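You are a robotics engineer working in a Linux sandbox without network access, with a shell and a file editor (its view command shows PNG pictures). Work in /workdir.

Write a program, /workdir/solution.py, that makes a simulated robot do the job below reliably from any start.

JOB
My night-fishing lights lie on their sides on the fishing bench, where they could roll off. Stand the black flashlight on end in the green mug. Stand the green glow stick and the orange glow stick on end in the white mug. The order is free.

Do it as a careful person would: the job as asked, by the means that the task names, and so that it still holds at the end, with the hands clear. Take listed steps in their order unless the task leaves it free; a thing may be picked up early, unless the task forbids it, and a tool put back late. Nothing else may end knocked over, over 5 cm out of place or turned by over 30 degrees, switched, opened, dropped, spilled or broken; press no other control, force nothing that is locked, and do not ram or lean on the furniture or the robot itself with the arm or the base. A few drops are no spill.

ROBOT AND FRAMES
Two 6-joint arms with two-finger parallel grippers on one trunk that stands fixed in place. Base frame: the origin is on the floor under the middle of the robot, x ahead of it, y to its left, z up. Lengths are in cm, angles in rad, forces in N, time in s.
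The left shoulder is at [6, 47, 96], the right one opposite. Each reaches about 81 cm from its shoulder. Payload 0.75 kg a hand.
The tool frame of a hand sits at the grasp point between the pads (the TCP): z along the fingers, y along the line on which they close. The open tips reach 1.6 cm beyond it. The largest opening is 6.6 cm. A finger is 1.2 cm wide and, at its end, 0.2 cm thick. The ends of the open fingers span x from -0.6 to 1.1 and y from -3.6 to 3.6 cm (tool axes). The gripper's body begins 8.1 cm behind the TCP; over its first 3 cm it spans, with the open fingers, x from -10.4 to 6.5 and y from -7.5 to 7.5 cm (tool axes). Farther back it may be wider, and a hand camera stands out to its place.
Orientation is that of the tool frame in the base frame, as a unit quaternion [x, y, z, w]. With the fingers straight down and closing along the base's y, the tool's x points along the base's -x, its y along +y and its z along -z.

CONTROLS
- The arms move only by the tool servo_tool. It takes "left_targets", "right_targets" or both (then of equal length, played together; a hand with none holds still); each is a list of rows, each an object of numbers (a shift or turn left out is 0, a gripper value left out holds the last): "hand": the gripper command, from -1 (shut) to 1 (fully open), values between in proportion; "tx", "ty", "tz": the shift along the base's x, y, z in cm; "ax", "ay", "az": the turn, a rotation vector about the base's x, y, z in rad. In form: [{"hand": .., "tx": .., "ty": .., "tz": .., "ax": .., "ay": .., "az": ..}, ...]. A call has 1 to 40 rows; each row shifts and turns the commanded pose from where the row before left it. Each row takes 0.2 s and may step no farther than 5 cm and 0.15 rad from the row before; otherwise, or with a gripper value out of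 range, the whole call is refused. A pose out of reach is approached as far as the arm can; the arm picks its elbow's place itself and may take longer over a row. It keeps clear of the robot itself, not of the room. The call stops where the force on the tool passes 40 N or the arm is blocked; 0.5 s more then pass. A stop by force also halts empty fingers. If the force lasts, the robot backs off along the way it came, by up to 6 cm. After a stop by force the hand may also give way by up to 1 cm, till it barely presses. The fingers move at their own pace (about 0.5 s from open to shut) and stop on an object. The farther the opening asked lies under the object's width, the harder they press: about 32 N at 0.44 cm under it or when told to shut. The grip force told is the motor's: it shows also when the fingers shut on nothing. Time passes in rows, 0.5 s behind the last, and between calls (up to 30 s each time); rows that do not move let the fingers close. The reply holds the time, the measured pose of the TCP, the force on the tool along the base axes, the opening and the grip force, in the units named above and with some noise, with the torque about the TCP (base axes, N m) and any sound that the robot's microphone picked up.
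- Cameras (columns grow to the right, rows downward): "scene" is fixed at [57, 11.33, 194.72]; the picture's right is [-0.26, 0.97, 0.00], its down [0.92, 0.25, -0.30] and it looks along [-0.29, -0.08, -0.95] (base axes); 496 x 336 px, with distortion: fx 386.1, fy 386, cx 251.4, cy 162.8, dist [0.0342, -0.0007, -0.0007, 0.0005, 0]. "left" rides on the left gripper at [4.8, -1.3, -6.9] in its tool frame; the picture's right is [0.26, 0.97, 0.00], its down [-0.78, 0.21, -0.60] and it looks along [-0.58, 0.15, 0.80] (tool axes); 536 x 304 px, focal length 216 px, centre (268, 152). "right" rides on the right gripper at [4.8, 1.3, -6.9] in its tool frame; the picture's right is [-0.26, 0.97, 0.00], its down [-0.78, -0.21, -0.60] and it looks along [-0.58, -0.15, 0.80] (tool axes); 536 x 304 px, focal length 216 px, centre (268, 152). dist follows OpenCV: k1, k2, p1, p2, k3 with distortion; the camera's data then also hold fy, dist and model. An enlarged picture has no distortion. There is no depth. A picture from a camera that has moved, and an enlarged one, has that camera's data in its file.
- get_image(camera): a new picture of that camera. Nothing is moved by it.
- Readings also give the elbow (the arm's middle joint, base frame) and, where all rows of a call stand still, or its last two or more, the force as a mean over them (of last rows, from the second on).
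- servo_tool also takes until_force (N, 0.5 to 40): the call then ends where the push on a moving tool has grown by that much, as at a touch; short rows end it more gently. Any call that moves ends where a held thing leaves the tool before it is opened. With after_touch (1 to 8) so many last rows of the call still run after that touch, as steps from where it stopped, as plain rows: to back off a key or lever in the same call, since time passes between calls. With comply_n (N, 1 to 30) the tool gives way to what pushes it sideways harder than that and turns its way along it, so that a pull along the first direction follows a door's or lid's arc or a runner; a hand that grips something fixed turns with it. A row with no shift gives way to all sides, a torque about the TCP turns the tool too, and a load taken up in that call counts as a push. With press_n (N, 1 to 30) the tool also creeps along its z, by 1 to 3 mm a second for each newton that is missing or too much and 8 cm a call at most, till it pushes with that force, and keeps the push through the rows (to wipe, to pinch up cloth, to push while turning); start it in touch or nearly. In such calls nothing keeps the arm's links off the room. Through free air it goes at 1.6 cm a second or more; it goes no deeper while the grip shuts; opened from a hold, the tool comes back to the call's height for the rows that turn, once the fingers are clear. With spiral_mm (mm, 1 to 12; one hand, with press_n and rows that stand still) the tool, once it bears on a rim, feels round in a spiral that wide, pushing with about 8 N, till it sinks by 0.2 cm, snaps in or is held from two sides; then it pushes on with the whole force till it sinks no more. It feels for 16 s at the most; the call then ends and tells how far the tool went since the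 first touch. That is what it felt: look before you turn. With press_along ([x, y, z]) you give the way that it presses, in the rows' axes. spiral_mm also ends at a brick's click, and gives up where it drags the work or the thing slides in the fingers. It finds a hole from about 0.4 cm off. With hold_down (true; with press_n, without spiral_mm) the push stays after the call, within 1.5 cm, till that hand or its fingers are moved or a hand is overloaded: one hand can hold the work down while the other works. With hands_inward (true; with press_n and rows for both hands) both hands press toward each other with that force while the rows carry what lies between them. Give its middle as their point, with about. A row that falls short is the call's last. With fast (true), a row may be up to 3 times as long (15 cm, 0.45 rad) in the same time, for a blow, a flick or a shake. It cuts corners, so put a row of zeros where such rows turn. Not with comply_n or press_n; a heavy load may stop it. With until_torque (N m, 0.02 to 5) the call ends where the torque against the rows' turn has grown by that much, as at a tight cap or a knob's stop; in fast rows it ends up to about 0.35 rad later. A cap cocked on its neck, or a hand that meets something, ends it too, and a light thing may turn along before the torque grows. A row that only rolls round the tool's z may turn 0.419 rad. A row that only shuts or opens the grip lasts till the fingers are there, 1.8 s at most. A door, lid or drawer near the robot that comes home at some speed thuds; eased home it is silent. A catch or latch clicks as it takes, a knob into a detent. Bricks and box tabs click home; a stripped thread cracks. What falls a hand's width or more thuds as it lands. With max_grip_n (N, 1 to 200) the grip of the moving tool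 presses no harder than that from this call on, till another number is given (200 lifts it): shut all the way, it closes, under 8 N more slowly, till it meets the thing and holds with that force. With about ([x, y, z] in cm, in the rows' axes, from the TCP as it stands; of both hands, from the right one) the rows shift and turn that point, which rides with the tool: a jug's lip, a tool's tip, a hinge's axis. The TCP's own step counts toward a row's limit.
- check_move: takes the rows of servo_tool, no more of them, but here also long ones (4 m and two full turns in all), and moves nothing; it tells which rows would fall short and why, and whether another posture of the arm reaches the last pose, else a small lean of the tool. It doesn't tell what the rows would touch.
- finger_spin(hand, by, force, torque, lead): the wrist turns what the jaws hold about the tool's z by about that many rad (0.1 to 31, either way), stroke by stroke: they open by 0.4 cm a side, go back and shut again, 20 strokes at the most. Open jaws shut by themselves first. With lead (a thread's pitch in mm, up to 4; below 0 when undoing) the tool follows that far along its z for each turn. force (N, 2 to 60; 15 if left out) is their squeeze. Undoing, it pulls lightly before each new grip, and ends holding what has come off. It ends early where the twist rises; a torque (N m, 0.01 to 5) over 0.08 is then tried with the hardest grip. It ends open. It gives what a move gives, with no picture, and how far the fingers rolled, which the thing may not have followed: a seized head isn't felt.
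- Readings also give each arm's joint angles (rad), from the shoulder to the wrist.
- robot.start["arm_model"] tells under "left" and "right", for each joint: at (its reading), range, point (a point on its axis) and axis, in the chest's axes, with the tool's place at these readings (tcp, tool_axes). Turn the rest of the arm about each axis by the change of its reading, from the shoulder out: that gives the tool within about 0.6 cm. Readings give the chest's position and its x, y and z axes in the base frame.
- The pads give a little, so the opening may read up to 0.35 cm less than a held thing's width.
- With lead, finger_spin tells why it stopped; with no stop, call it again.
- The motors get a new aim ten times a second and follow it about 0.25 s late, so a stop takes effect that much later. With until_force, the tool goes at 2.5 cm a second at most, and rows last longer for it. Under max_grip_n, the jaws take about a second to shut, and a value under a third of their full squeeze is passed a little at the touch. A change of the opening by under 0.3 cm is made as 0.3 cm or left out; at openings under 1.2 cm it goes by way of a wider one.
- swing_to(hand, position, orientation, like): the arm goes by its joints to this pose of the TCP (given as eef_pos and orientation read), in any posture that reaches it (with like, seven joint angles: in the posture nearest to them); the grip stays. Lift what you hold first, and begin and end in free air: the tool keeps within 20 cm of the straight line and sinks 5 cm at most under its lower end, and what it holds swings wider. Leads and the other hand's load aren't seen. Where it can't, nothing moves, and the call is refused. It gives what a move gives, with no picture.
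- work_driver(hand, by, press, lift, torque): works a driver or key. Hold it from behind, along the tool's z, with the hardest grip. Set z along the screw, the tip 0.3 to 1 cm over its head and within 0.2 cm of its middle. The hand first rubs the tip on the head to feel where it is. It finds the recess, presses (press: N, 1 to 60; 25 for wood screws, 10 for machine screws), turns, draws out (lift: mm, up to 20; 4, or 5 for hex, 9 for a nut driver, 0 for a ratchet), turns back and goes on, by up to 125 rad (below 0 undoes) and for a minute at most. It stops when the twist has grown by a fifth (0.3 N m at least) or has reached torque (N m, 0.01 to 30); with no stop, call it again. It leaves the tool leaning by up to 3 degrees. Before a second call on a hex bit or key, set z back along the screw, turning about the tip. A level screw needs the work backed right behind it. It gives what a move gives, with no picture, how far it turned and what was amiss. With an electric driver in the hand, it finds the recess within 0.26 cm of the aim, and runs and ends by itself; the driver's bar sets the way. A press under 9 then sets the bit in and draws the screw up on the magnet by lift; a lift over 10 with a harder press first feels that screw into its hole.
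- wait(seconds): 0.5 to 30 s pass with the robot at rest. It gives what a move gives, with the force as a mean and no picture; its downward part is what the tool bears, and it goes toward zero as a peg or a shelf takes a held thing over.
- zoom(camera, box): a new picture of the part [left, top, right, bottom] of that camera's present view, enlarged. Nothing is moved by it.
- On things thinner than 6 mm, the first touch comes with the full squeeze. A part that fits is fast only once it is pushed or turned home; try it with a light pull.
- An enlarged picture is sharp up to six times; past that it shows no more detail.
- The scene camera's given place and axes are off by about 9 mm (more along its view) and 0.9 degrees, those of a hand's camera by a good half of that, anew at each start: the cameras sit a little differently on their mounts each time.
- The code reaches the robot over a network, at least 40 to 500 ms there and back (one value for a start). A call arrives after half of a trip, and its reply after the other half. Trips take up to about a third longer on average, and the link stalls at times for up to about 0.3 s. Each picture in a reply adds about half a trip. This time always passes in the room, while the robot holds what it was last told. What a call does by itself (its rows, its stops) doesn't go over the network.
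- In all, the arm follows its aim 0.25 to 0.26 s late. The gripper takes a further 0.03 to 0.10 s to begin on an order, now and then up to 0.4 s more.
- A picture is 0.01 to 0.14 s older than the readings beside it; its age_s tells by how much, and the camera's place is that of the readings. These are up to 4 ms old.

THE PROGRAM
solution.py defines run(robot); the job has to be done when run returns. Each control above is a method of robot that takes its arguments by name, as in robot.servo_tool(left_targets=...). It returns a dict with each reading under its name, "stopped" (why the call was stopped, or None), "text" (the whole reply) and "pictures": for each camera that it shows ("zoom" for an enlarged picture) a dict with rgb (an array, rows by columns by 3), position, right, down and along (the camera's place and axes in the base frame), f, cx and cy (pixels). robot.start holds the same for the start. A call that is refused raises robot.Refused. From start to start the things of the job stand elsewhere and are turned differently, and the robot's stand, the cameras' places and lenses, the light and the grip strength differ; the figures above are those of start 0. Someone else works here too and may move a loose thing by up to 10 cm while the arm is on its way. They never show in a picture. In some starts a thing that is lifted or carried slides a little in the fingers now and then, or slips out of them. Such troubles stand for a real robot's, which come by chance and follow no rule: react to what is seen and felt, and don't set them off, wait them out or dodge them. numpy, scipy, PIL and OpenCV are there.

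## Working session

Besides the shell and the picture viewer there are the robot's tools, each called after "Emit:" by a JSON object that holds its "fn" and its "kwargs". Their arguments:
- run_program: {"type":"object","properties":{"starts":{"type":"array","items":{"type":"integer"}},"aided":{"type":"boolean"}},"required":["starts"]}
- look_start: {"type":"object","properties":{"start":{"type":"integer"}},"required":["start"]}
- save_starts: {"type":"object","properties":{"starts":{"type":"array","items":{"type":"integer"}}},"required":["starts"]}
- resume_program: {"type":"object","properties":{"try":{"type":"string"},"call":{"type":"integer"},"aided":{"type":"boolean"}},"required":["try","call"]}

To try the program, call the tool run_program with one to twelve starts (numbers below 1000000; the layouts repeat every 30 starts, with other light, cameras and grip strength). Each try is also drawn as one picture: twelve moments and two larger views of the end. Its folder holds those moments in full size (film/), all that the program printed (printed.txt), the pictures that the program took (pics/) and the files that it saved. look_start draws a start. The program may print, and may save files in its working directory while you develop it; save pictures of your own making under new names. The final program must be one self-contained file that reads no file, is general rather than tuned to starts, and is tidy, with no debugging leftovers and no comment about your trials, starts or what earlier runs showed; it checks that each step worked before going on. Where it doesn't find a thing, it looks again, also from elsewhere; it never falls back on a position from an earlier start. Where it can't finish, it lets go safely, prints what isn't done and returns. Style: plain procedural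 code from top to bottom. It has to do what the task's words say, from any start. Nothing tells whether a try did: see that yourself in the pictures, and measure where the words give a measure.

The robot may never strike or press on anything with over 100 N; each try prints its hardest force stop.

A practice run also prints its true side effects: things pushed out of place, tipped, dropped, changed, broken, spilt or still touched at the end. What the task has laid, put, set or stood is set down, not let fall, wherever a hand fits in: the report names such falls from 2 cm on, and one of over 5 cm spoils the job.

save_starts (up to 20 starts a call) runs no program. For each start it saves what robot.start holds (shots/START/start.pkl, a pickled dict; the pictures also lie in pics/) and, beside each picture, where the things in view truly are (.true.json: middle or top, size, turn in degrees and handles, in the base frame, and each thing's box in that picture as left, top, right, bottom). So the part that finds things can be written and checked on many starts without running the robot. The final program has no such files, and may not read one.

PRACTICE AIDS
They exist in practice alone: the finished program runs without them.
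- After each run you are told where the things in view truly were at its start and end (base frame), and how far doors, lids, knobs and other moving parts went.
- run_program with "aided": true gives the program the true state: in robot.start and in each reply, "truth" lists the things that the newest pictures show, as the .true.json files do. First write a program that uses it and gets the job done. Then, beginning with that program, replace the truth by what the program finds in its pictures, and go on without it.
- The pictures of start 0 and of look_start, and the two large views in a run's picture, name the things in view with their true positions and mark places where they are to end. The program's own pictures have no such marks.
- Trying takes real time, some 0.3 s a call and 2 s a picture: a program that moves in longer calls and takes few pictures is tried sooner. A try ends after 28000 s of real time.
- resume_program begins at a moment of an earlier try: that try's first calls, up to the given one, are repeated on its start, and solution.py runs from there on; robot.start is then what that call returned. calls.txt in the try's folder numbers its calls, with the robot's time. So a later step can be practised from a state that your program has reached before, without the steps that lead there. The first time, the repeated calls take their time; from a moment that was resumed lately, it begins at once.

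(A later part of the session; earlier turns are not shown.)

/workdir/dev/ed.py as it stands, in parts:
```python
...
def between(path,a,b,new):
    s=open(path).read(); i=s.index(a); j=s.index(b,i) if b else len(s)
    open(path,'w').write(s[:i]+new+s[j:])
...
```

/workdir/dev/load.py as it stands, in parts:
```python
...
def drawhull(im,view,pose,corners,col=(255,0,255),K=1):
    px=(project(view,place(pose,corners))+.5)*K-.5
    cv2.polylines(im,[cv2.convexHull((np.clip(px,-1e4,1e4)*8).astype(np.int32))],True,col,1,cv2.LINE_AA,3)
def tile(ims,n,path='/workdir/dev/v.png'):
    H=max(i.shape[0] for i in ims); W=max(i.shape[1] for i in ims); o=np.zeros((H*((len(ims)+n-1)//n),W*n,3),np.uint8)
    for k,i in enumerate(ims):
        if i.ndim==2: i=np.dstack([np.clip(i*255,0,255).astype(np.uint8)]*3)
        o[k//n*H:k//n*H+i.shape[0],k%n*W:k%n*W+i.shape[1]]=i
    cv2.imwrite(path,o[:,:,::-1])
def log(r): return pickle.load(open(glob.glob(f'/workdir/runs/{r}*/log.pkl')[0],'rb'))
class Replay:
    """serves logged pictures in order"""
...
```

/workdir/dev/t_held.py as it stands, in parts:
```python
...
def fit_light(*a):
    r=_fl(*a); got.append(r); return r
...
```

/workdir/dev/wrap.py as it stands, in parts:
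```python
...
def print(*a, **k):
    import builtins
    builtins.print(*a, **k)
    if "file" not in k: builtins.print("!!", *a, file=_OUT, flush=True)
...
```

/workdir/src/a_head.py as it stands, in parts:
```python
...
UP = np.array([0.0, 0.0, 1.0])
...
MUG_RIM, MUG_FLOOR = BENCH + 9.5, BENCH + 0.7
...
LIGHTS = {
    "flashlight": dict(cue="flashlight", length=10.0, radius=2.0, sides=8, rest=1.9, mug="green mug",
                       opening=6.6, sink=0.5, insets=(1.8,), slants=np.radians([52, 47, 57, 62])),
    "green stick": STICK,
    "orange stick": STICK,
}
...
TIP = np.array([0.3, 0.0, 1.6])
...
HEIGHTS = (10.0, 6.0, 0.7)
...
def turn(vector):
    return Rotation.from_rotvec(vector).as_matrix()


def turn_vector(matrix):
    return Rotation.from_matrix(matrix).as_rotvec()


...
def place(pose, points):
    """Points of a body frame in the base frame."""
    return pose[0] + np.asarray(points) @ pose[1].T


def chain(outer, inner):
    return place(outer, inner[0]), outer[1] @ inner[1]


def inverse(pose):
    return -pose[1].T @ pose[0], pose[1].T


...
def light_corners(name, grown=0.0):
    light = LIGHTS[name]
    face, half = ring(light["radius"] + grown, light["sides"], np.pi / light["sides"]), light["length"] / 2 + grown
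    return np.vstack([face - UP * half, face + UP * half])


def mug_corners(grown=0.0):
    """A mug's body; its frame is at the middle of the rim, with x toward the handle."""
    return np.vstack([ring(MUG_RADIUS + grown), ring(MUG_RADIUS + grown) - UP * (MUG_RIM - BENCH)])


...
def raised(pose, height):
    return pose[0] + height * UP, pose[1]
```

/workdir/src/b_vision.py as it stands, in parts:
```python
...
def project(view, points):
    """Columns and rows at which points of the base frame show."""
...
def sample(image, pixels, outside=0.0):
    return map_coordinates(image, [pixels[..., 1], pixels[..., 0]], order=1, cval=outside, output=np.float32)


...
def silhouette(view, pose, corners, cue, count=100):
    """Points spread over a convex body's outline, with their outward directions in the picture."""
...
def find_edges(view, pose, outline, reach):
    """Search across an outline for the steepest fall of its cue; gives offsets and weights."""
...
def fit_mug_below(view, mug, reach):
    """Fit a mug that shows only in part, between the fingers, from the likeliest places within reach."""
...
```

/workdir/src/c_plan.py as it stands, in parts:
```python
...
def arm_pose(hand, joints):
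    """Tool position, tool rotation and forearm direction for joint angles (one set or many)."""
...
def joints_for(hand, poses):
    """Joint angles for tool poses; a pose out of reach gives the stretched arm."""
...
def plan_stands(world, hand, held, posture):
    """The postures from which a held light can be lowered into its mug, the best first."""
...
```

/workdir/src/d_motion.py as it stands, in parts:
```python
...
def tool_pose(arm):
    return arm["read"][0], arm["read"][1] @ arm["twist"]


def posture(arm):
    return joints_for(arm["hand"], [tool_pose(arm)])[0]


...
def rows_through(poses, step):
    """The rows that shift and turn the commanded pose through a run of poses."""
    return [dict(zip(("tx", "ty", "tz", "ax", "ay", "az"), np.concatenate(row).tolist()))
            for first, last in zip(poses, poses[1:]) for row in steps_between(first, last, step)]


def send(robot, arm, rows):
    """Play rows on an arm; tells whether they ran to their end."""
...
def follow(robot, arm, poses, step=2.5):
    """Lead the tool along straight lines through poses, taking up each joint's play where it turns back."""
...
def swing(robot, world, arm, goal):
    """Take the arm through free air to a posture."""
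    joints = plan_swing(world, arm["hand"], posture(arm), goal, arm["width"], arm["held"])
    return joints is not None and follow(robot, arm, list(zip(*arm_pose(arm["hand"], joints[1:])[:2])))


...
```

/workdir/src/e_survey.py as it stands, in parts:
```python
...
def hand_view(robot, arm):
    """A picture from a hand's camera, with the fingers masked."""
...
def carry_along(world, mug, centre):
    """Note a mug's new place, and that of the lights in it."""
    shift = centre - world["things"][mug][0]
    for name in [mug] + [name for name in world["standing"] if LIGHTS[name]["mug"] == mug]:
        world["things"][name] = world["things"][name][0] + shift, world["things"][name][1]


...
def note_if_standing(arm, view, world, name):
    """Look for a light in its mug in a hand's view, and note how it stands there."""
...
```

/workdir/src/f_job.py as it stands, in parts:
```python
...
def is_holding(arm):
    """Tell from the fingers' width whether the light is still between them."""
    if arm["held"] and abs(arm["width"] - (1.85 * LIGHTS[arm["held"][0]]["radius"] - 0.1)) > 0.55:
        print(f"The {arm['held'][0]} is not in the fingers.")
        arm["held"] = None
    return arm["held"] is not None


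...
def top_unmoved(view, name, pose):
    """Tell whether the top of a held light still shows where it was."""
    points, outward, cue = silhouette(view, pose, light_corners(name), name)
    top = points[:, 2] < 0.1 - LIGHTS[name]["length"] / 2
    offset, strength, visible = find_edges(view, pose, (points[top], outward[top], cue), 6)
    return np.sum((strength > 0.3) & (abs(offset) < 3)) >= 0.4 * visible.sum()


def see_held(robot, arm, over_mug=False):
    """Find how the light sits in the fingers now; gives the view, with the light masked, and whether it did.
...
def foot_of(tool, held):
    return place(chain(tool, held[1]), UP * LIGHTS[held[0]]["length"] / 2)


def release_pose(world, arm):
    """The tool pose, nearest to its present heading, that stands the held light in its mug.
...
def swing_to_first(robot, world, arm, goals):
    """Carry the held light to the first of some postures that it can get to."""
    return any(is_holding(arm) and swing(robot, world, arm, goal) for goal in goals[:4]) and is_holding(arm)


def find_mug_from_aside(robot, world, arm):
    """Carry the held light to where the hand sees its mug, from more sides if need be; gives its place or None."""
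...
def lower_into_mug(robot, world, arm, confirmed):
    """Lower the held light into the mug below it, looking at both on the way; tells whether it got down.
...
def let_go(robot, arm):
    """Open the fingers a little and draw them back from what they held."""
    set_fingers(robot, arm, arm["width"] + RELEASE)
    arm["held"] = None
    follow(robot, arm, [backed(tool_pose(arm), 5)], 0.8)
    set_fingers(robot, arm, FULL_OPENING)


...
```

```bash
cd /workdir && cat dev/wrap.py dev/ed.py dev/build.sh dev/load.py dev/show.py dev/pick.py dev/t_held.py; ls; ls dev; nproc
```

```text
# ======== dev logger
import pickle, time as _time, sys as _sys
np.set_printoptions(precision=2, suppress=True, linewidth=200)
_run, _LOG, _FITS, _OUT = run, [], [], open("dev.txt", "w")
def _p(*a): print(*a, file=_OUT, flush=True)
def print(*a, **k):
    import builtins
    builtins.print(*a, **k)
    if "file" not in k: builtins.print("!!", *a, file=_OUT, flush=True)
class _R:
    def __init__(s, robot): s.r, s.start, s.Refused = robot, robot.start, robot.Refused
    def __getattr__(s, name):
        def call(**k):
            out = getattr(s.r, name)(**k); _LOG.append((name, k, out))
            if out.get("stopped"): print("   STOPPED", len(_LOG) - 1, out["stopped"])
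            return out
        return call
def _watch(name, show):
    f = globals()[name]
    def g(*a, **k):
        r = f(*a, **k); s = show(r, *a, **k)
        if s: _p(f"[{len(_LOG)-1}] {name}:", s)
        return r
    globals()[name] = g
def _idx(view):
    return [i for i, l in enumerate(_LOG) if any(p["rgb"] is view["rgb"] for p in l[2].get("pictures", {}).values())][-1]
def _fit(r, view, corners, tag):
    _FITS.append((_idx(view), tag, project(view, place(r[0], corners)), r[1:], np.packbits(view["hidden"])))
    return None if view["f"] > 300 else f"{tag} {r[0][0]} z{r[0][1][:,2]} q {np.array(r[1:])}"
_watch("fit_light", lambda r, view, name, *a, **k: _fit(r, view, light_corners(name), name))
_watch("fit_mug", lambda r, view, *a, **k: _fit(r, view, np.vstack([ring(MUG_RADIUS), ring(MUG_RADIUS) - 9.5 * UP]), "mug"))
_watch("fit_mug_below", lambda r, view, *a, **k: _fit(r, view, mug_corners(), "mug"))
_watch("survey", lambda r, robot, w: str({n: p[0] for n, p in w["things"].items()}).replace("array", "") + str(w["standing"]))
_watch("calibrate_scene", lambda r, robot, w, arms: f"{r} {w['scene_shift']} {[round(a['mount_fit'],2) for a in arms.values()]}")
_watch("locate_mug", lambda r, arm, *a: f"{r} twist {np.degrees(turn_vector(arm['twist']))}")
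_watch("plan_next", lambda p, w: p and f"{p['name']} {p['hand']} direct {p['direct']} slant {np.degrees(p['slant']):.0f} inset {p['inset']} y {p['grip'][1][:,1]} score {p['score']:.1f}")
_watch("go_to", lambda r, robot, arm, pose, *a, **k: f"{r} {pose[0]} err {arm['read'][0]-pose[0]} {np.degrees(np.linalg.norm(turn_vector(tool_pose(arm)[1]@pose[1].T))):.1f}")
_watch("swing", lambda r, robot, w, arm, *a: f"{r} {arm['read'][0]} q {posture(arm)}")
_watch("set_fingers", lambda r, robot, arm, o: f"{o:.1f} -> {arm['width']} at {arm['read'][0]} F {_LOG[-2][2].get(arm['hand']+'_contact_force')} play {1000*arm['play']}")
_watch("see_held", lambda r, robot, arm, **k: f"{r[1]} tip in light {place(inverse(arm['held'][1]), TIP)} slant {np.degrees(np.arccos(arm['held'][1][1][2,2])):.0f}")
_watch("touch_down", lambda r, robot, arm, pose, sink: f"z-nominal {[round(l[2][arm['hand']+'_eef_pos'][2]-float(pose[0][2]),2) for l in _LOG[-8:] if l[0]=='servo_tool']} Fz {[l[2][arm['hand']+'_contact_force'][2] for l in _LOG[-4:] if l[0]=='servo_tool']}")
_watch("note_if_standing", lambda r, *a: str(r))
def run(robot):
    _LOG.append(("start", {}, robot.start)); t = _time.time()
    try: _run(_R(robot))
    finally:
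        pickle.dump(_LOG, open("log.pkl", "wb")); pickle.dump(_FITS, open("fits.pkl", "wb")); _p("real time", round(_time.time() - t), "cpu", round(_time.process_time()))
import copy as _copy
_STATES = []
def _keep(name, grab):
    f = globals()[name]
    def g(*a, **k):
        arm, extra = grab(*a, **k)
        _STATES.append(dict(fn=name, i=len(_LOG), arm=_copy.deepcopy({x: y for x, y in arm.items() if x != "view"}), **_copy.deepcopy(extra)))
        return f(*a, **k)
    globals()[name] = g
_keep("see_held", lambda robot, arm, **k: (arm, dict(k=k)))
_keep("note_if_standing", lambda arm, view, w, name: (arm, dict(things=w["things"], standing=w["standing"], name=name)))
_keep("locate_mug", lambda arm, view, w, name, reach: (arm, dict(things=w["things"], standing=w["standing"], name=name, reach=reach)))
_keep("release_pose", lambda w, arm: (arm, dict(things=w["things"], standing=w["standing"])))
_run2 = run
def run(robot):
    try: _run2(robot)
    finally: pickle.dump(_STATES, open("states.pkl", "wb"))
def sub(path,*pairs):
    s=open(path).read()
    for a,b in pairs:
        assert a in s,(path,a)
        s=s.replace(a,b)
    open(path,'w').write(s)
def between(path,a,b,new):
    s=open(path).read(); i=s.index(a); j=s.index(b,i) if b else len(s)
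    open(path,'w').write(s[:i]+new+s[j:])
A,B,C,D,E,F=['/workdir/src/'+n+'.py' for n in ('a_head','b_vision','c_plan','d_motion','e_survey','f_job')]
cd /workdir; if [ "$1" = dev ]; then cat src/*.py dev/wrap.py > solution.py; else cat src/*.py > solution.py; fi; python -m pyflakes solution.py 2>/dev/null; python -m py_compile solution.py
import glob, pickle, json, time
exec(''.join(open(f).read() for f in sorted(glob.glob('/workdir/src/*.py'))))
np.set_printoptions(precision=2,suppress=True,linewidth=200)
def shot(s): return pickle.load(open(f'/workdir/shots/{s}/start.pkl','rb'))
def named(T):
    o={}
    st=sorted([t for t in T if t['name']=='glow stick'],key=lambda t:t['centre'][1]); mg=sorted([t for t in T if t['name']=='mug'],key=lambda t:t['centre'][1])
    for t in T:
        if t['name']=='flashlight': o['flashlight']=lying(t['centre'],np.radians(t['yaw']))
    if len(st)==2:
        for n,t in zip(('green stick','orange stick'),st): o[n]=lying(t['centre'],np.radians(t['yaw']))
    if len(mg)==2:
        for n,t in zip(MUGS,mg):
            a=np.radians(t['yaw']); c=np.array(t['centre'])-1.87*level(a); c[2]=MUG_RIM; o[n]=(c,turn(a*UP))
    return o
def truth(s): return named(json.load(open(f'/workdir/shots/{s}/pics/000_scene.true.json'))['things'])
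def drawhull(im,view,pose,corners,col=(255,0,255),K=1):
    px=(project(view,place(pose,corners))+.5)*K-.5
    cv2.polylines(im,[cv2.convexHull((np.clip(px,-1e4,1e4)*8).astype(np.int32))],True,col,1,cv2.LINE_AA,3)
def tile(ims,n,path='/workdir/dev/v.png'):
    H=max(i.shape[0] for i in ims); W=max(i.shape[1] for i in ims); o=np.zeros((H*((len(ims)+n-1)//n),W*n,3),np.uint8)
    for k,i in enumerate(ims):
        if i.ndim==2: i=np.dstack([np.clip(i*255,0,255).astype(np.uint8)]*3)
        o[k//n*H:k//n*H+i.shape[0],k%n*W:k%n*W+i.shape[1]]=i
    cv2.imwrite(path,o[:,:,::-1])
def log(r): return pickle.load(open(glob.glob(f'/workdir/runs/{r}*/log.pkl')[0],'rb'))
class Replay:
    """serves logged pictures in order"""
    def __init__(s,L,i=1): s.L,s.i,s.start=L,i,L[0][2]
    def nxt(s,name):
        while s.L[s.i][0]!=name: s.i+=1
        s.i+=1; return s.L[s.i-1][2]
    def get_image(s,**k): return s.nxt('get_image')
    def zoom(s,**k): return s.nxt('zoom')
    def servo_tool(s,**k): return s.nxt('servo_tool')
"""show.py RUN first last [cols]: pictures of a run with the fits drawn"""
import sys; exec(open('/workdir/dev/load.py').read())
d=glob.glob(f'/workdir/runs/{sys.argv[1]}')[0]; L=pickle.load(open(d+'/log.pkl','rb')); F=pickle.load(open(d+'/fits.pkl','rb'))
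a,b=int(sys.argv[2]),int(sys.argv[3]); kinds=sys.argv[4] if len(sys.argv)>4 else 'lr'; ims=[]
for i,l in enumerate(L):
    for k,p in l[2].get('pictures',{}).items():
        if a<=i<=b and k[0] in kinds and i>0:
            im=p['rgb'].copy(); t=''
            for j,tag,px,q,h in F:
                if j==i:
                    H=np.unpackbits(h)[:im.shape[0]*im.shape[1]].reshape(im.shape[:2]); cv2.drawContours(im,cv2.findContours(H,cv2.RETR_LIST,cv2.CHAIN_APPROX_NONE)[0],-1,(0,120,255),1)
                    cv2.polylines(im,[cv2.convexHull((np.clip(px,-1e4,1e4)*8).astype(np.int32))],True,(255,0,255) if q[1]>.45 else (255,0,0),1,cv2.LINE_AA,3); t+=f' {tag[:3]} {q[0]:.2f}/{q[1]:.2f}'
            cv2.putText(im,f'{i}{t}',(3,14),0,.45,(255,255,255),3); cv2.putText(im,f'{i}{t}',(3,14),0,.45,(0,0,0),1); ims.append(im)
tile(ims,3)
"""pick.py RUN:i,j,k RUN:... [cols]: chosen pictures with fits"""
import sys; exec(open('/workdir/dev/load.py').read())
ims=[]; cols=3
for a in sys.argv[1:]:
    if ':' not in a: cols=int(a); continue
    r,ix=a.split(':'); d=glob.glob(f'/workdir/runs/{r}')[0]; L=pickle.load(open(d+'/log.pkl','rb')); F=pickle.load(open(d+'/fits.pkl','rb'))
    for i in map(int,ix.split(',')):
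        for k,p in L[i][2].get('pictures',{}).items():
            im=p['rgb'].copy(); t=''
            for j,tag,px,q,h in F:
                if j==i:
                    cv2.polylines(im,[cv2.convexHull((np.clip(px,-1e4,1e4)*8).astype(np.int32))],True,(255,0,255) if q[1]>.45 else (255,0,0),1,cv2.LINE_AA,3); t+=f' {tag[:2]} {q[0]:.2f}/{q[1]:.2f}'.replace('0.','.')
            cv2.putText(im,f'{i}{t}',(3,14),0,.42,(255,255,255),3); cv2.putText(im,f'{i}{t}',(3,14),0,.42,(0,0,0),1); ims.append(im)
tile(ims,cols)
"""t_held.py RUNGLOB f|s a b: replay see_held chains"""
import sys; exec(open('/workdir/dev/load.py').read())
ims=[]; _fl=fit_light; got=[]
def fit_light(*a):
    r=_fl(*a); got.append(r); return r
for d in sorted(glob.glob('/workdir/runs/'+sys.argv[1])):
    L=pickle.load(open(d+'/log.pkl','rb')); held=None
    for s in pickle.load(open(d+'/states.pkl','rb')):
        if s['fn']!='see_held' or (s['arm']['held'][0]=='flashlight')!=(sys.argv[2]=='f'): continue
        arm=s['arm']; first=L[s['i']-1][0]=='servo_tool' and any('hand' in r for r in list(L[s['i']-1][1].values())[0])
        if first and '010' in d: held=arm['held']; continue
        if held and (not first) and ('010' in d or L[s['i']-2][0]!='servo_tool' or not any('hand' in r for r in list(L[s['i']-2][1].values())[0])): arm['held']=held
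        got.clear(); v,known=see_held(Replay(L,s['i']),arm,**s['k']); held=arm['held']
        im=v['rgb'].copy(); drawhull(im,dict(v,pose=arm['mount']),held[1],light_corners(held[0]),(255,0,255) if known else (255,0,0))
        im=im[20:230,178:358].copy() if sys.argv[2]=='f' else im[10:230,205:335].copy()
        t=place(inverse(held[1]),TIP)
        for k,txt in enumerate([d.split('start')[1]+f":{s['i']} {np.degrees(np.arccos(held[1][1][2,2])):.0f} {t[2]:.1f}"]+[f"{g[1]:.2f} {g[2]:.2f}" for g in got[:1]+sorted(got[1:],key=lambda g:-g[1]-g[2])[:1]]):
            cv2.putText(im,txt,(3,12+13*k),0,.42,(0,0,0),3); cv2.putText(im,txt,(3,12+13*k),0,.42,(255,255,0),1)
        ims.append(im)
tile(ims[int(sys.argv[3]):int(sys.argv[4])],9 if sys.argv[2]=='f' else 12); print(len(ims))
__pycache__
dev
pics
runs
shots
solution.py
src
start0
build.sh
common.py
e1.py
e2.py
e3.py
e4.py
ed.py
exp1.py
exp2.py
exp3.py
exp4.py
gripview.py
hovers.pkl
hovers.py
kin.py
load.py
m0.png
m1.png
m2.png
m3.png
montage.py
pick.py
replay.py
show.py
sol_010.py
src_008
src_009mid
t_below.py
t_below2.py
t_below3.py
t_cues.py
t_finger.py
t_held.py
t_lag.py
t_lean.py
t_mugs.py
t_mush.py
t_plan.py
t_plan2.py
t_scene.py
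t_survey.py
t_why.py
t_x.py
t_zoom.py
truecam.py
v.png
v1.png
wrap.py
2
```

```bash
cd /workdir && python - <<'EOF'
exec(open('dev/ed.py').read())
between(D,'def go_to(','def swing(','''def ease_off(robot, arm, lag):
    """Take back the part of the command by which it lies beyond the tool, so that nothing is pressed."""
    position, rotation, _ = arm_pose(arm["hand"], joints_for(arm["hand"], [arm["read"]])[0] + arm["lead"])
    send(robot, arm, rows_through([(position + lag, rotation), arm["read"]], 0.5))
    arm["lead"] = np.zeros(6)


def go_to(robot, arm, pose, tolerance=0.25):
    """Go straight to a pose and correct what is left over; tells whether nothing held the tool up."""
    lag = np.zeros(3)
    for _ in range(3):
        if not follow(robot, arm, [pose], 1.0):
            return False
        miss = pose[0] - arm["read"][0]
        lag += miss
        if np.linalg.norm(lag) > 1.7:
            ease_off(robot, arm, lag)
            return False
        if np.linalg.norm(miss) < tolerance:
            break
    return True


def touch_down(robot, arm, pose, sink):
    """Lower the tool to a pose and on, by sink at most, till it trails its command; then ease off."""
    aim, free = pose[0][2], follow(robot, arm, [pose], 0.5)
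    while free and aim > pose[0][2] - sink + 0.1 and arm["read"][0][2] - aim < 0.35:
        aim, free = aim - 0.25, follow(robot, arm, [raised(tool_pose(arm), -0.25)])
    if free:
        ease_off(robot, arm, UP * min(0.0, aim - arm["read"][0][2]))


''')
between(F,'def fit_held(','def see_held(','''def top_unmoved(view, name, pose):
    """Tell whether the top of a held light still shows where it was."""
    points, outward, cue = silhouette(view, pose, light_corners(name), name)
    top = points[:, 2] < 0.1 - LIGHTS[name]["length"] / 2
    offset, strength, visible = find_edges(view, pose, (points[top], outward[top], cue), 6)
    return np.sum((strength > 0.3) & (abs(offset) < 3)) >= 0.4 * visible.sum()


def fit_held(view, name, before):
    """Fit a held light in the tool frame, taking the least slide that explains the picture; or give None."""
    def fit(guesses, bonus):
        pose, share, quality = fit_light(view, name, name, guesses, [0.3, 0.12, 0.3], [0.025, 0.04], 12)
        return share + quality + bonus - 0.4 * (not top_unmoved(view, name, pose)), quality, pose

    fits, pivot = [fit([before], 0.15)], place(inverse(before), TIP) * UP
    for angle in np.arange(-0.84, 0.4, 0.12) if fits[0][1] < 0.8 else ():
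        position, rotation = chain(before, chain((pivot, turn(angle * before[1][1])), (-pivot, np.eye(3))))
        guesses = [(position + along * rotation[:, 2] + depth * np.cross([0, 1, 0], rotation[:, 2]), rotation)
                   for along in range(-3, 3) for depth in (-0.5, 0, 0.5)]
        fits.append(fit(guesses, -0.4 * abs(angle)))
    _, quality, pose = max(fits, key=lambda fit: fit[0])
    return pose if quality > 0.45 else None


''')
between(F,'def lower_into_mug(','def let_go(','''def lower_into_mug(robot, world, arm):
    """Lower the held light into the mug below it, looking at both on the way; tells whether it got down."""
    name = arm["held"][0]
    mug, heights, reach = LIGHTS[name]["mug"], list(HEIGHTS), 4.5
    for _ in range(len(HEIGHTS) + 3):
        foot = foot_of(tool_pose(arm), arm["held"])
        outside = foot[2] > MUG_RIM - 1
        view, known = see_held(robot, arm, over_mug=True)
        risen = foot_of(tool_pose(arm), arm["held"])[2] - foot[2]
        if (outside and not known) or (not outside and risen > 1.2):
            print(f"The {name} has slid in the fingers.")
            return False
        pose, share, quality = fit_mug_below(view, world["things"][mug], reach)
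        if share > 0.1 and quality > 0.45:
            carry_along(world, mug, pose[0])
        elif outside:
            print(f"The {mug} doesn't show below the {name}.")
            return False
        tool, reach = release_pose(world, arm), 1.2
        off = foot_of(tool_pose(arm), arm["held"]) - foot_of(tool, arm["held"])
        astray = np.linalg.norm(off[:2])
        if astray > 5 or np.linalg.norm(turn_vector(tool[1] @ tool_pose(arm)[1].T)) > 0.3:
            return False
        height = off[2] if astray > (2.0 if heights[0] == HEIGHTS[0] else 0.9) else heights.pop(0)
        if not (go_to(robot, arm, raised(tool, height)) and is_holding(arm)):
            print(f"The {name} did not get into the {mug}.")
            return False
        if not heights:
            touch_down(robot, arm, tool, LIGHTS[name]["sink"])
            return True
    return False


def stand(robot, world, arm):
    """Carry the held light to its mug and stand it in there; tells whether it was seen standing."""
    name, tried = arm["held"][0], []
    for _ in range(4):
        centre = find_mug_from_aside(robot, world, arm)
        if centre is None:
            return False
        carry_along(world, LIGHTS[name]["mug"], centre)
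        hovers = plan_stands(world, arm["hand"], arm["held"], posture(arm))
        hovers.sort(key=lambda joints: sum(abs(joints - other).max() < 0.25 for other in tried))
        if not swing_to_first(robot, world, arm, hovers):
            return False
        tried.append(posture(arm))
        if lower_into_mug(robot, world, arm):
            let_go(robot, arm)
            return note_if_standing(arm, hand_view(robot, arm), world, name)
        if is_holding(arm):
            depth = MUG_RIM - foot_of(tool_pose(arm), arm["held"])[2]
            follow(robot, arm, [raised(tool_pose(arm), max(0.5, depth + 3))], 1.0)
        if not is_holding(arm):
            return False
    return False


''')
EOF
sed -i 's/for k,txt in enumerate/for k,txt in enumerate/' dev/t_held.py; time python dev/t_held.py '010_start4*' s 0 48
```

```text
10
real	0m4.587s
user	0m4.624s
sys	0m0.144s
```

View /workdir/dev/v.png

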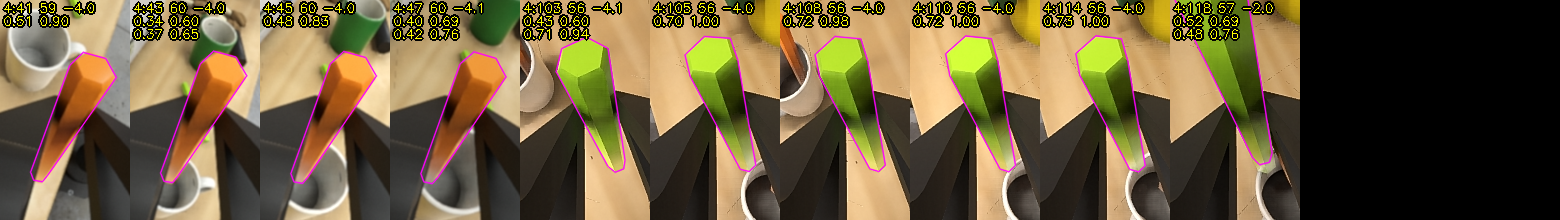

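```bash
cd /workdir && time python dev/t_held.py '010_start*' s 0 60
```

```text
54
real	0m18.914s
user	0m18.944s
sys	0m0.168s
```

View /workdir/dev/v.png

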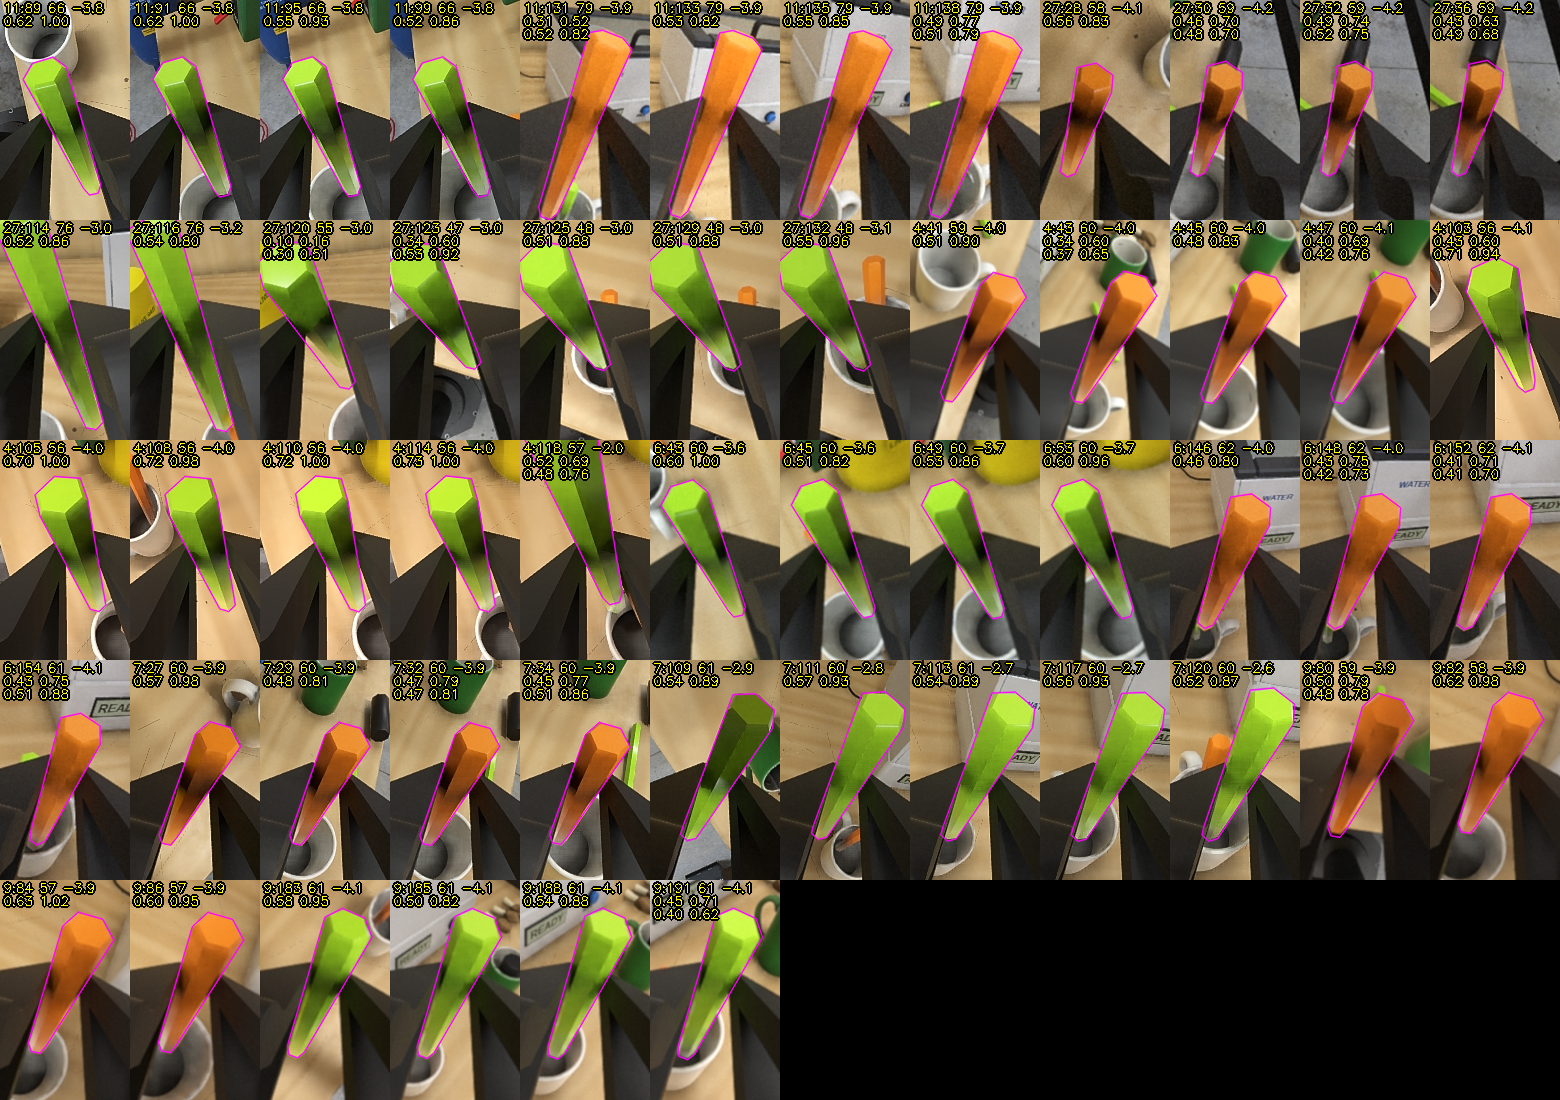

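```bash
cd /workdir && cat > dev/t_stand.py <<'EOF'
"""t_stand.py RUNGLOB: replay note_if_standing"""
import sys; exec(open('/workdir/dev/load.py').read())
ims=[]; _fl=fit_light; got=[]
def fit_light(*a):
    r=_fl(*a); got.append(r); return r
for d in sorted(glob.glob('/workdir/runs/'+sys.argv[1])):
    L=pickle.load(open(d+'/log.pkl','rb'))
    for s in pickle.load(open(d+'/states.pkl','rb')):
        if s['fn']!='note_if_standing' or (len(sys.argv)>2 and (s['name']=='flashlight')!=(sys.argv[2]=='f')): continue
        arm=s['arm']; v=hand_view(Replay(L,s['i']-1),arm); w=dict(things=s['things'],standing=s['standing'])
        got.clear(); r=note_if_standing(arm,v,w,s['name'])
        im=v['rgb'].copy(); drawhull(im,v,got[-1][0],light_corners(s['name']),(255,0,255) if r else (255,0,0)); drawhull(im,v,w['things'][LIGHTS[s['name']]['mug']],mug_corners(),(0,255,255))
        im=im[0:260,138:398].copy()
        txt=d.split('start')[1]+f":{s['i']} {r} {got[-1][1]:.2f} {got[-1][2]:.2f} {np.degrees(np.arccos(-got[-1][0][1][2,2])):.0f}"
        cv2.putText(im,txt,(3,12),0,.42,(0,0,0),3); cv2.putText(im,txt,(3,12),0,.42,(255,255,0),1); ims.append(im)
tile(ims[:24],6); print(len(ims))
EOF
time python dev/t_stand.py '010*'; cat dev/t_zoom.py
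```

```text
32
exec(open('/workdir/dev/load.py').read())
def back(v,px,z):
    d=v['pose'][1]@np.r_[(px-[v['cx']-.5,v['cy']-.5])/v['f'],1]; return v['pose'][0]+d*(z-v['pose'][0][2])/d[2]
ts=[];fs=[];seen=set()
for d in sorted(glob.glob('/workdir/runs/00[89]*')+glob.glob('/workdir/runs/01*')):
    L=pickle.load(open(d+'/log.pkl','rb')); F=pickle.load(open(d+'/fits.pkl','rb'))
    for i,tag,px,q,h in F:
        if L[i][0]=='zoom' and tag!='mug' and q[0]>.3:
            T=L[i][2].get('truth')
            if T is None: continue
            T=T['things'] if isinstance(T,dict) else T; v=make_view(L[i][2]['pictures']['zoom']); n=len(px)//2; z=BENCH+LIGHTS[tag]['rest']
            a,b=back(v,px[:n].mean(0),z),back(v,px[n:].mean(0),z); pose=lying((a+b)/2,np.arctan2(*(b-a)[1::-1]))
            key=(d,tag,*np.round(pose[0]/3))
            if key in seen: continue
            seen.add(key)
            ds=[np.linalg.norm(np.array(t['centre'])-pose[0]) for t in T if t['name']==('flashlight' if tag=='flashlight' else 'glow stick') and t['centre'][2]<91]
            cue=LIGHTS[tag]['cue']; inn,out,wood=light_colour(v,tag,cue,pose,-.4),light_colour(v,tag,cue,pose,1.0),light_colour(v,tag,'wood',pose,1.2)
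            (ts if ds and min(ds)<6.5 else fs).append((q[0]+inn-out,f"{tag[:2]} {d.split('/')[-1]}:{i} q {q[0]:.2f} in {inn:.2f} out {out:.2f} wood {wood:.2f} sum {q[0]+inn-out:.2f}"))
print(len(ts)); print('\n'.join(t[1] for t in sorted(ts)[:14])); print(len(fs)); print('\n'.join(t[1] for t in sorted(fs)[-8:]))
real	0m10.354s
user	0m10.397s
sys	0m0.151s
```

View /workdir/dev/v.png

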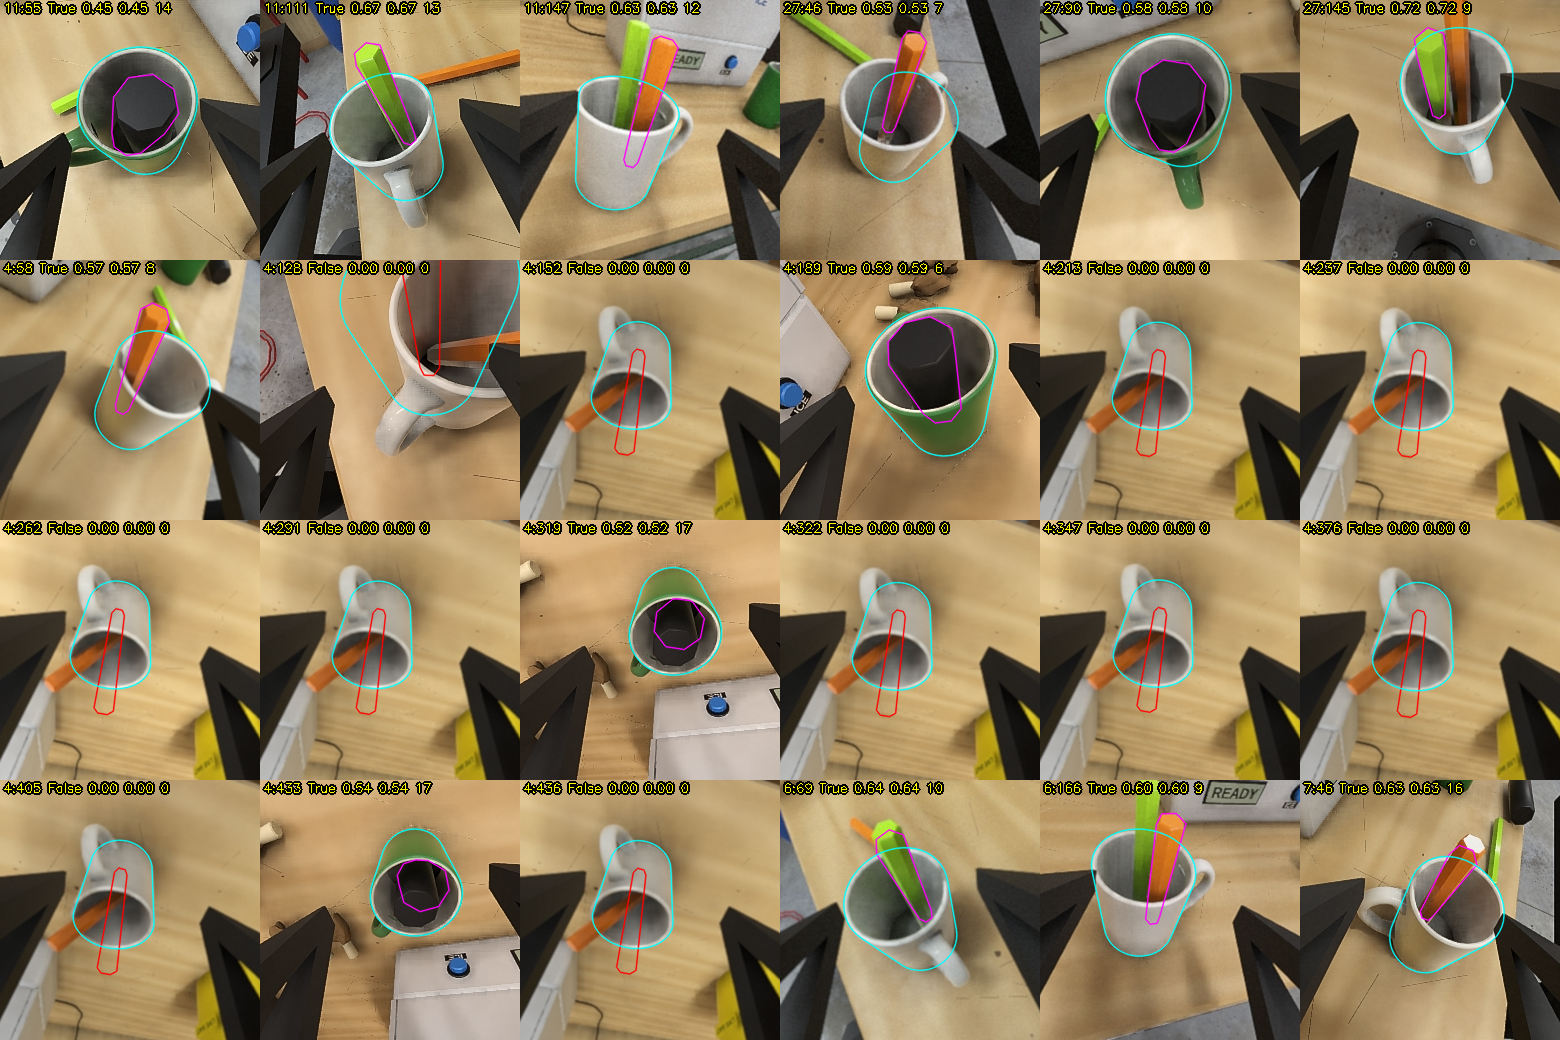

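```bash
cd /workdir && cat > dev/t_empty.py <<'EOF'
"""empty green mug must not pass as holding the flashlight"""
import sys; exec(open('/workdir/dev/load.py').read())
ims=[]; _fl=fit_light; got=[]
def fit_light(*a):
    r=_fl(*a); got.append(r); return r
for d in sorted(glob.glob('/workdir/runs/'+sys.argv[1])):
    L=pickle.load(open(d+'/log.pkl','rb'))
    for s in pickle.load(open(d+'/states.pkl','rb')):
        if s['name' if 'name' in s else 'fn'] not in ('green mug',) or s['fn']!='locate_mug' or s['arm']['held']: continue
        arm=s['arm']; v=hand_view(Replay(L,s['i']-1),arm); w=dict(things=s['things'],standing=[])
        got.clear(); r=note_if_standing(arm,v,w,'flashlight'); pose=got[-1][0]
        T=L[s['i']-1][2].get('truth'); T=T['things'] if isinstance(T,dict) else T
        tr=[t['centre'][2] for t in T if t['name']=='flashlight']
        im=v['rgb'].copy(); drawhull(im,v,pose,light_corners('flashlight'),(255,0,255) if r else (255,0,0))
        c=project(v,w['things']['green mug'][0]).astype(int); c=np.clip(c,[130,100],[536-130,304-100]); im=im[c[1]-100:c[1]+100,c[0]-130:c[0]+130].copy()
        top = project(v, place(pose, np.outer(np.linspace(-0.5, -0.17, 12) * 10, UP)))
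        txt=d.split('start')[1]+f":{s['i']} {r} q{got[-1][2]:.2f} c{sample(v['cues']['flashlight'],top).mean():.2f} sh{sample(v['cues']['shade'],top).mean():.2f} {tr}"
        cv2.putText(im,txt,(3,12),0,.38,(0,0,0),3); cv2.putText(im,txt,(3,12),0,.38,(255,255,0),1); ims.append(im)
tile(ims[:24],6); print(len(ims))
EOF
time python dev/t_empty.py '010*'
```

```text
16
real	0m5.687s
user	0m5.768s
sys	0m0.116s
```

View /workdir/dev/v.png

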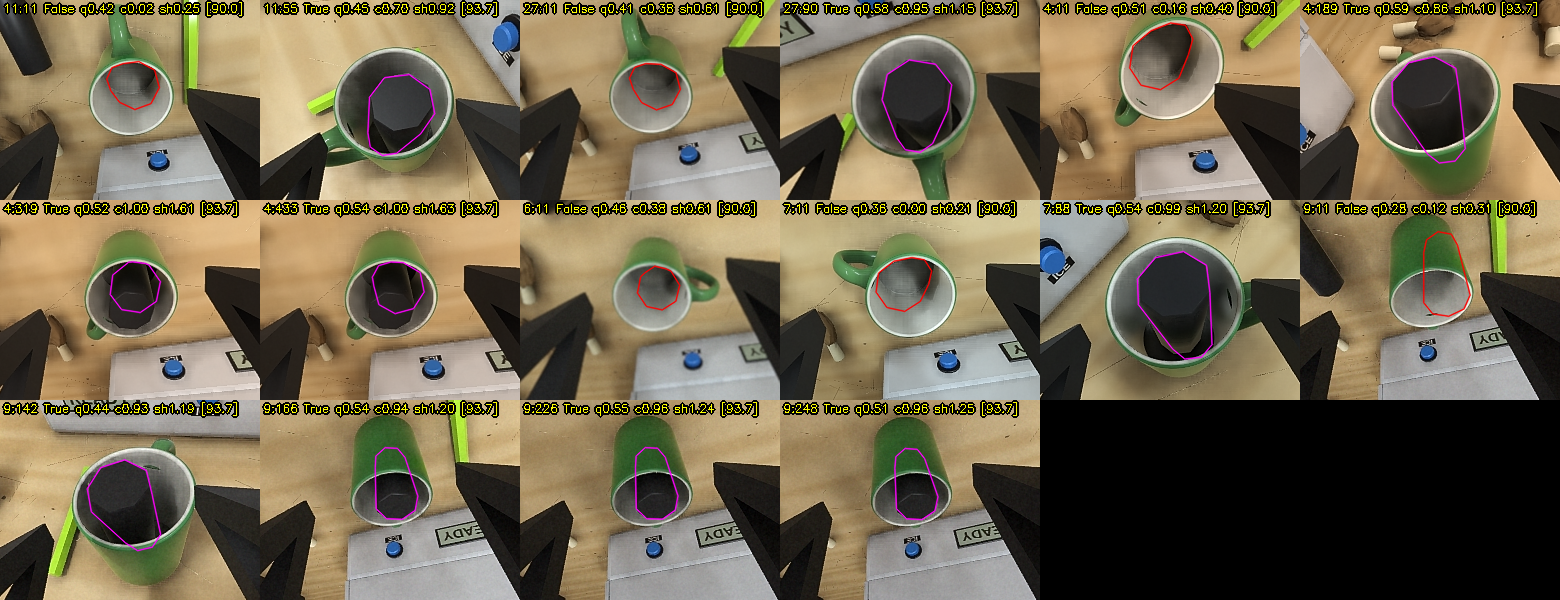

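```bash
cd /workdir && sed -n 1,200p runs/010_start4*/dev.txt | grep -n -E "plan_next|survey|!!|STOPPED" | head -20; python dev/show.py '010_start4*' 133 170 lrs; ls runs/010_start4*/; cat shots/4/pics/000_scene.true.json | python -c "
import json,sys
for t in json.load(sys.stdin)['things']: print(t['name'],t.get('centre'),t.get('size'),t.get('yaw'))"
```

```text
1:[8] survey: {'green mug': ([ 52.53, -32.5 ,  97.5 ]), 'white mug': ([49.64,  1.22, 97.5 ]), 'flashlight': ([ 41.36, -37.4 ,  89.9 ]), 'orange stick': ([53.14, 14.91, 88.7 ]), 'green stick': ([ 51.24, -19.33,  88.7 ])}[]
10:[11] plan_next: flashlight right direct True slant 52 inset 1.8 y [0. 1. 0.] score 5.0
16:!! The flashlight is not where it was.
19:[25] survey: {'green mug': ([ 49.14, -29.4 ,  97.5 ]), 'white mug': ([46.25,  4.35, 97.5 ]), 'flashlight': ([ 42.83, -37.97,  89.9 ]), 'orange stick': ([49.76, 18.03, 88.7 ]), 'green stick': ([ 47.85, -16.2 ,  88.7 ])}[]
20:[25] plan_next: orange stick left direct True slant 60 inset 3.0 y [0. 1. 0.] score 4.8
67:[63] survey: {'green mug': ([ 49.13, -29.39,  97.5 ]), 'white mug': ([46.32,  4.31, 97.5 ]), 'orange stick': ([48.26,  3.66, 95.49]), 'flashlight': ([ 42.83, -37.97,  89.9 ]), 'green stick': ([ 47.82, -16.17,  88.7 ])}['orange stick']
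68:[63] plan_next: flashlight right direct True slant 57 inset 1.8 y [0. 1. 0.] score 4.7
82:!!    STOPPED 79 stopped in row 10 (right hand): the held thing left the tool; the commanded pose is now the measured one
83:!! The flashlight is not in the fingers.
85:[85] survey: {'green mug': ([ 49.13, -29.4 ,  97.5 ]), 'white mug': ([46.32,  4.31, 97.5 ]), 'orange stick': ([48.26,  3.66, 95.49]), 'flashlight': ([ 48.02, -42.05,  89.9 ]), 'green stick': ([ 46.32, -14.39,  88.7 ])}['orange stick']
86:[85] plan_next: green stick right direct True slant 60 inset 3.0 y [-0.18  0.98  0.  ] score 4.3
114:!! The white mug doesn't show below the green stick.
149:[133] survey: {'green mug': ([ 49.13, -29.4 ,  97.5 ]), 'white mug': ([46.27,  4.24, 97.5 ]), 'orange stick': ([48.21,  3.59, 95.49]), 'flashlight': ([ 48.02, -42.05,  89.9 ])}['orange stick']
171:[152] plan_next: flashlight right direct True slant 62 inset 1.8 y [0.18 0.98 0.  ] score 2.5
calls.txt
dev.txt
film
film.png
fits.pkl
log.pkl
pics
printed.txt
solution.py
states.pkl
flashlight [38.6, -34.7, 90.0] [10.0, 4.0, 4.0] -73.0
mug [50.7, -30.9, 92.7] [11.6, 7.8, 9.5] -48.0
glow stick [46.8, -15.1, 88.7] [14.0, 1.6, 1.4] -50.0
mug [45.1, 2.6, 92.7] [11.6, 7.8, 9.5] -154.0
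glow stick [50.2, 17.0, 88.7] [14.0, 1.6, 1.4] 155.0
aerator switch [49.4, 32.5, 98.5] None None
morel mushroom [47.3, -46.8, 89.3] [8.5, 3.2, 2.7] 164.0
ice maker start button [62.1, -26.0, 94.0] None None
morel mushroom [47.2, -51.9, 89.3] [8.5, 3.2, 2.7] 172.0
minnow pail [63.1, 32.0, 96.0] [20.0, 23.2, 16.0] -90.0
morel mushroom [58.2, -42.1, 89.3] [8.5, 3.2, 2.7] -176.0
morel mushroom [58.3, -47.2, 89.3] [8.5, 3.2, 2.7] -163.0
ice maker lid [72.7, -19.8, 109.4] None None
morel mushroom [58.2, -51.9, 89.3] [8.5, 3.2, 2.7] 172.0
```

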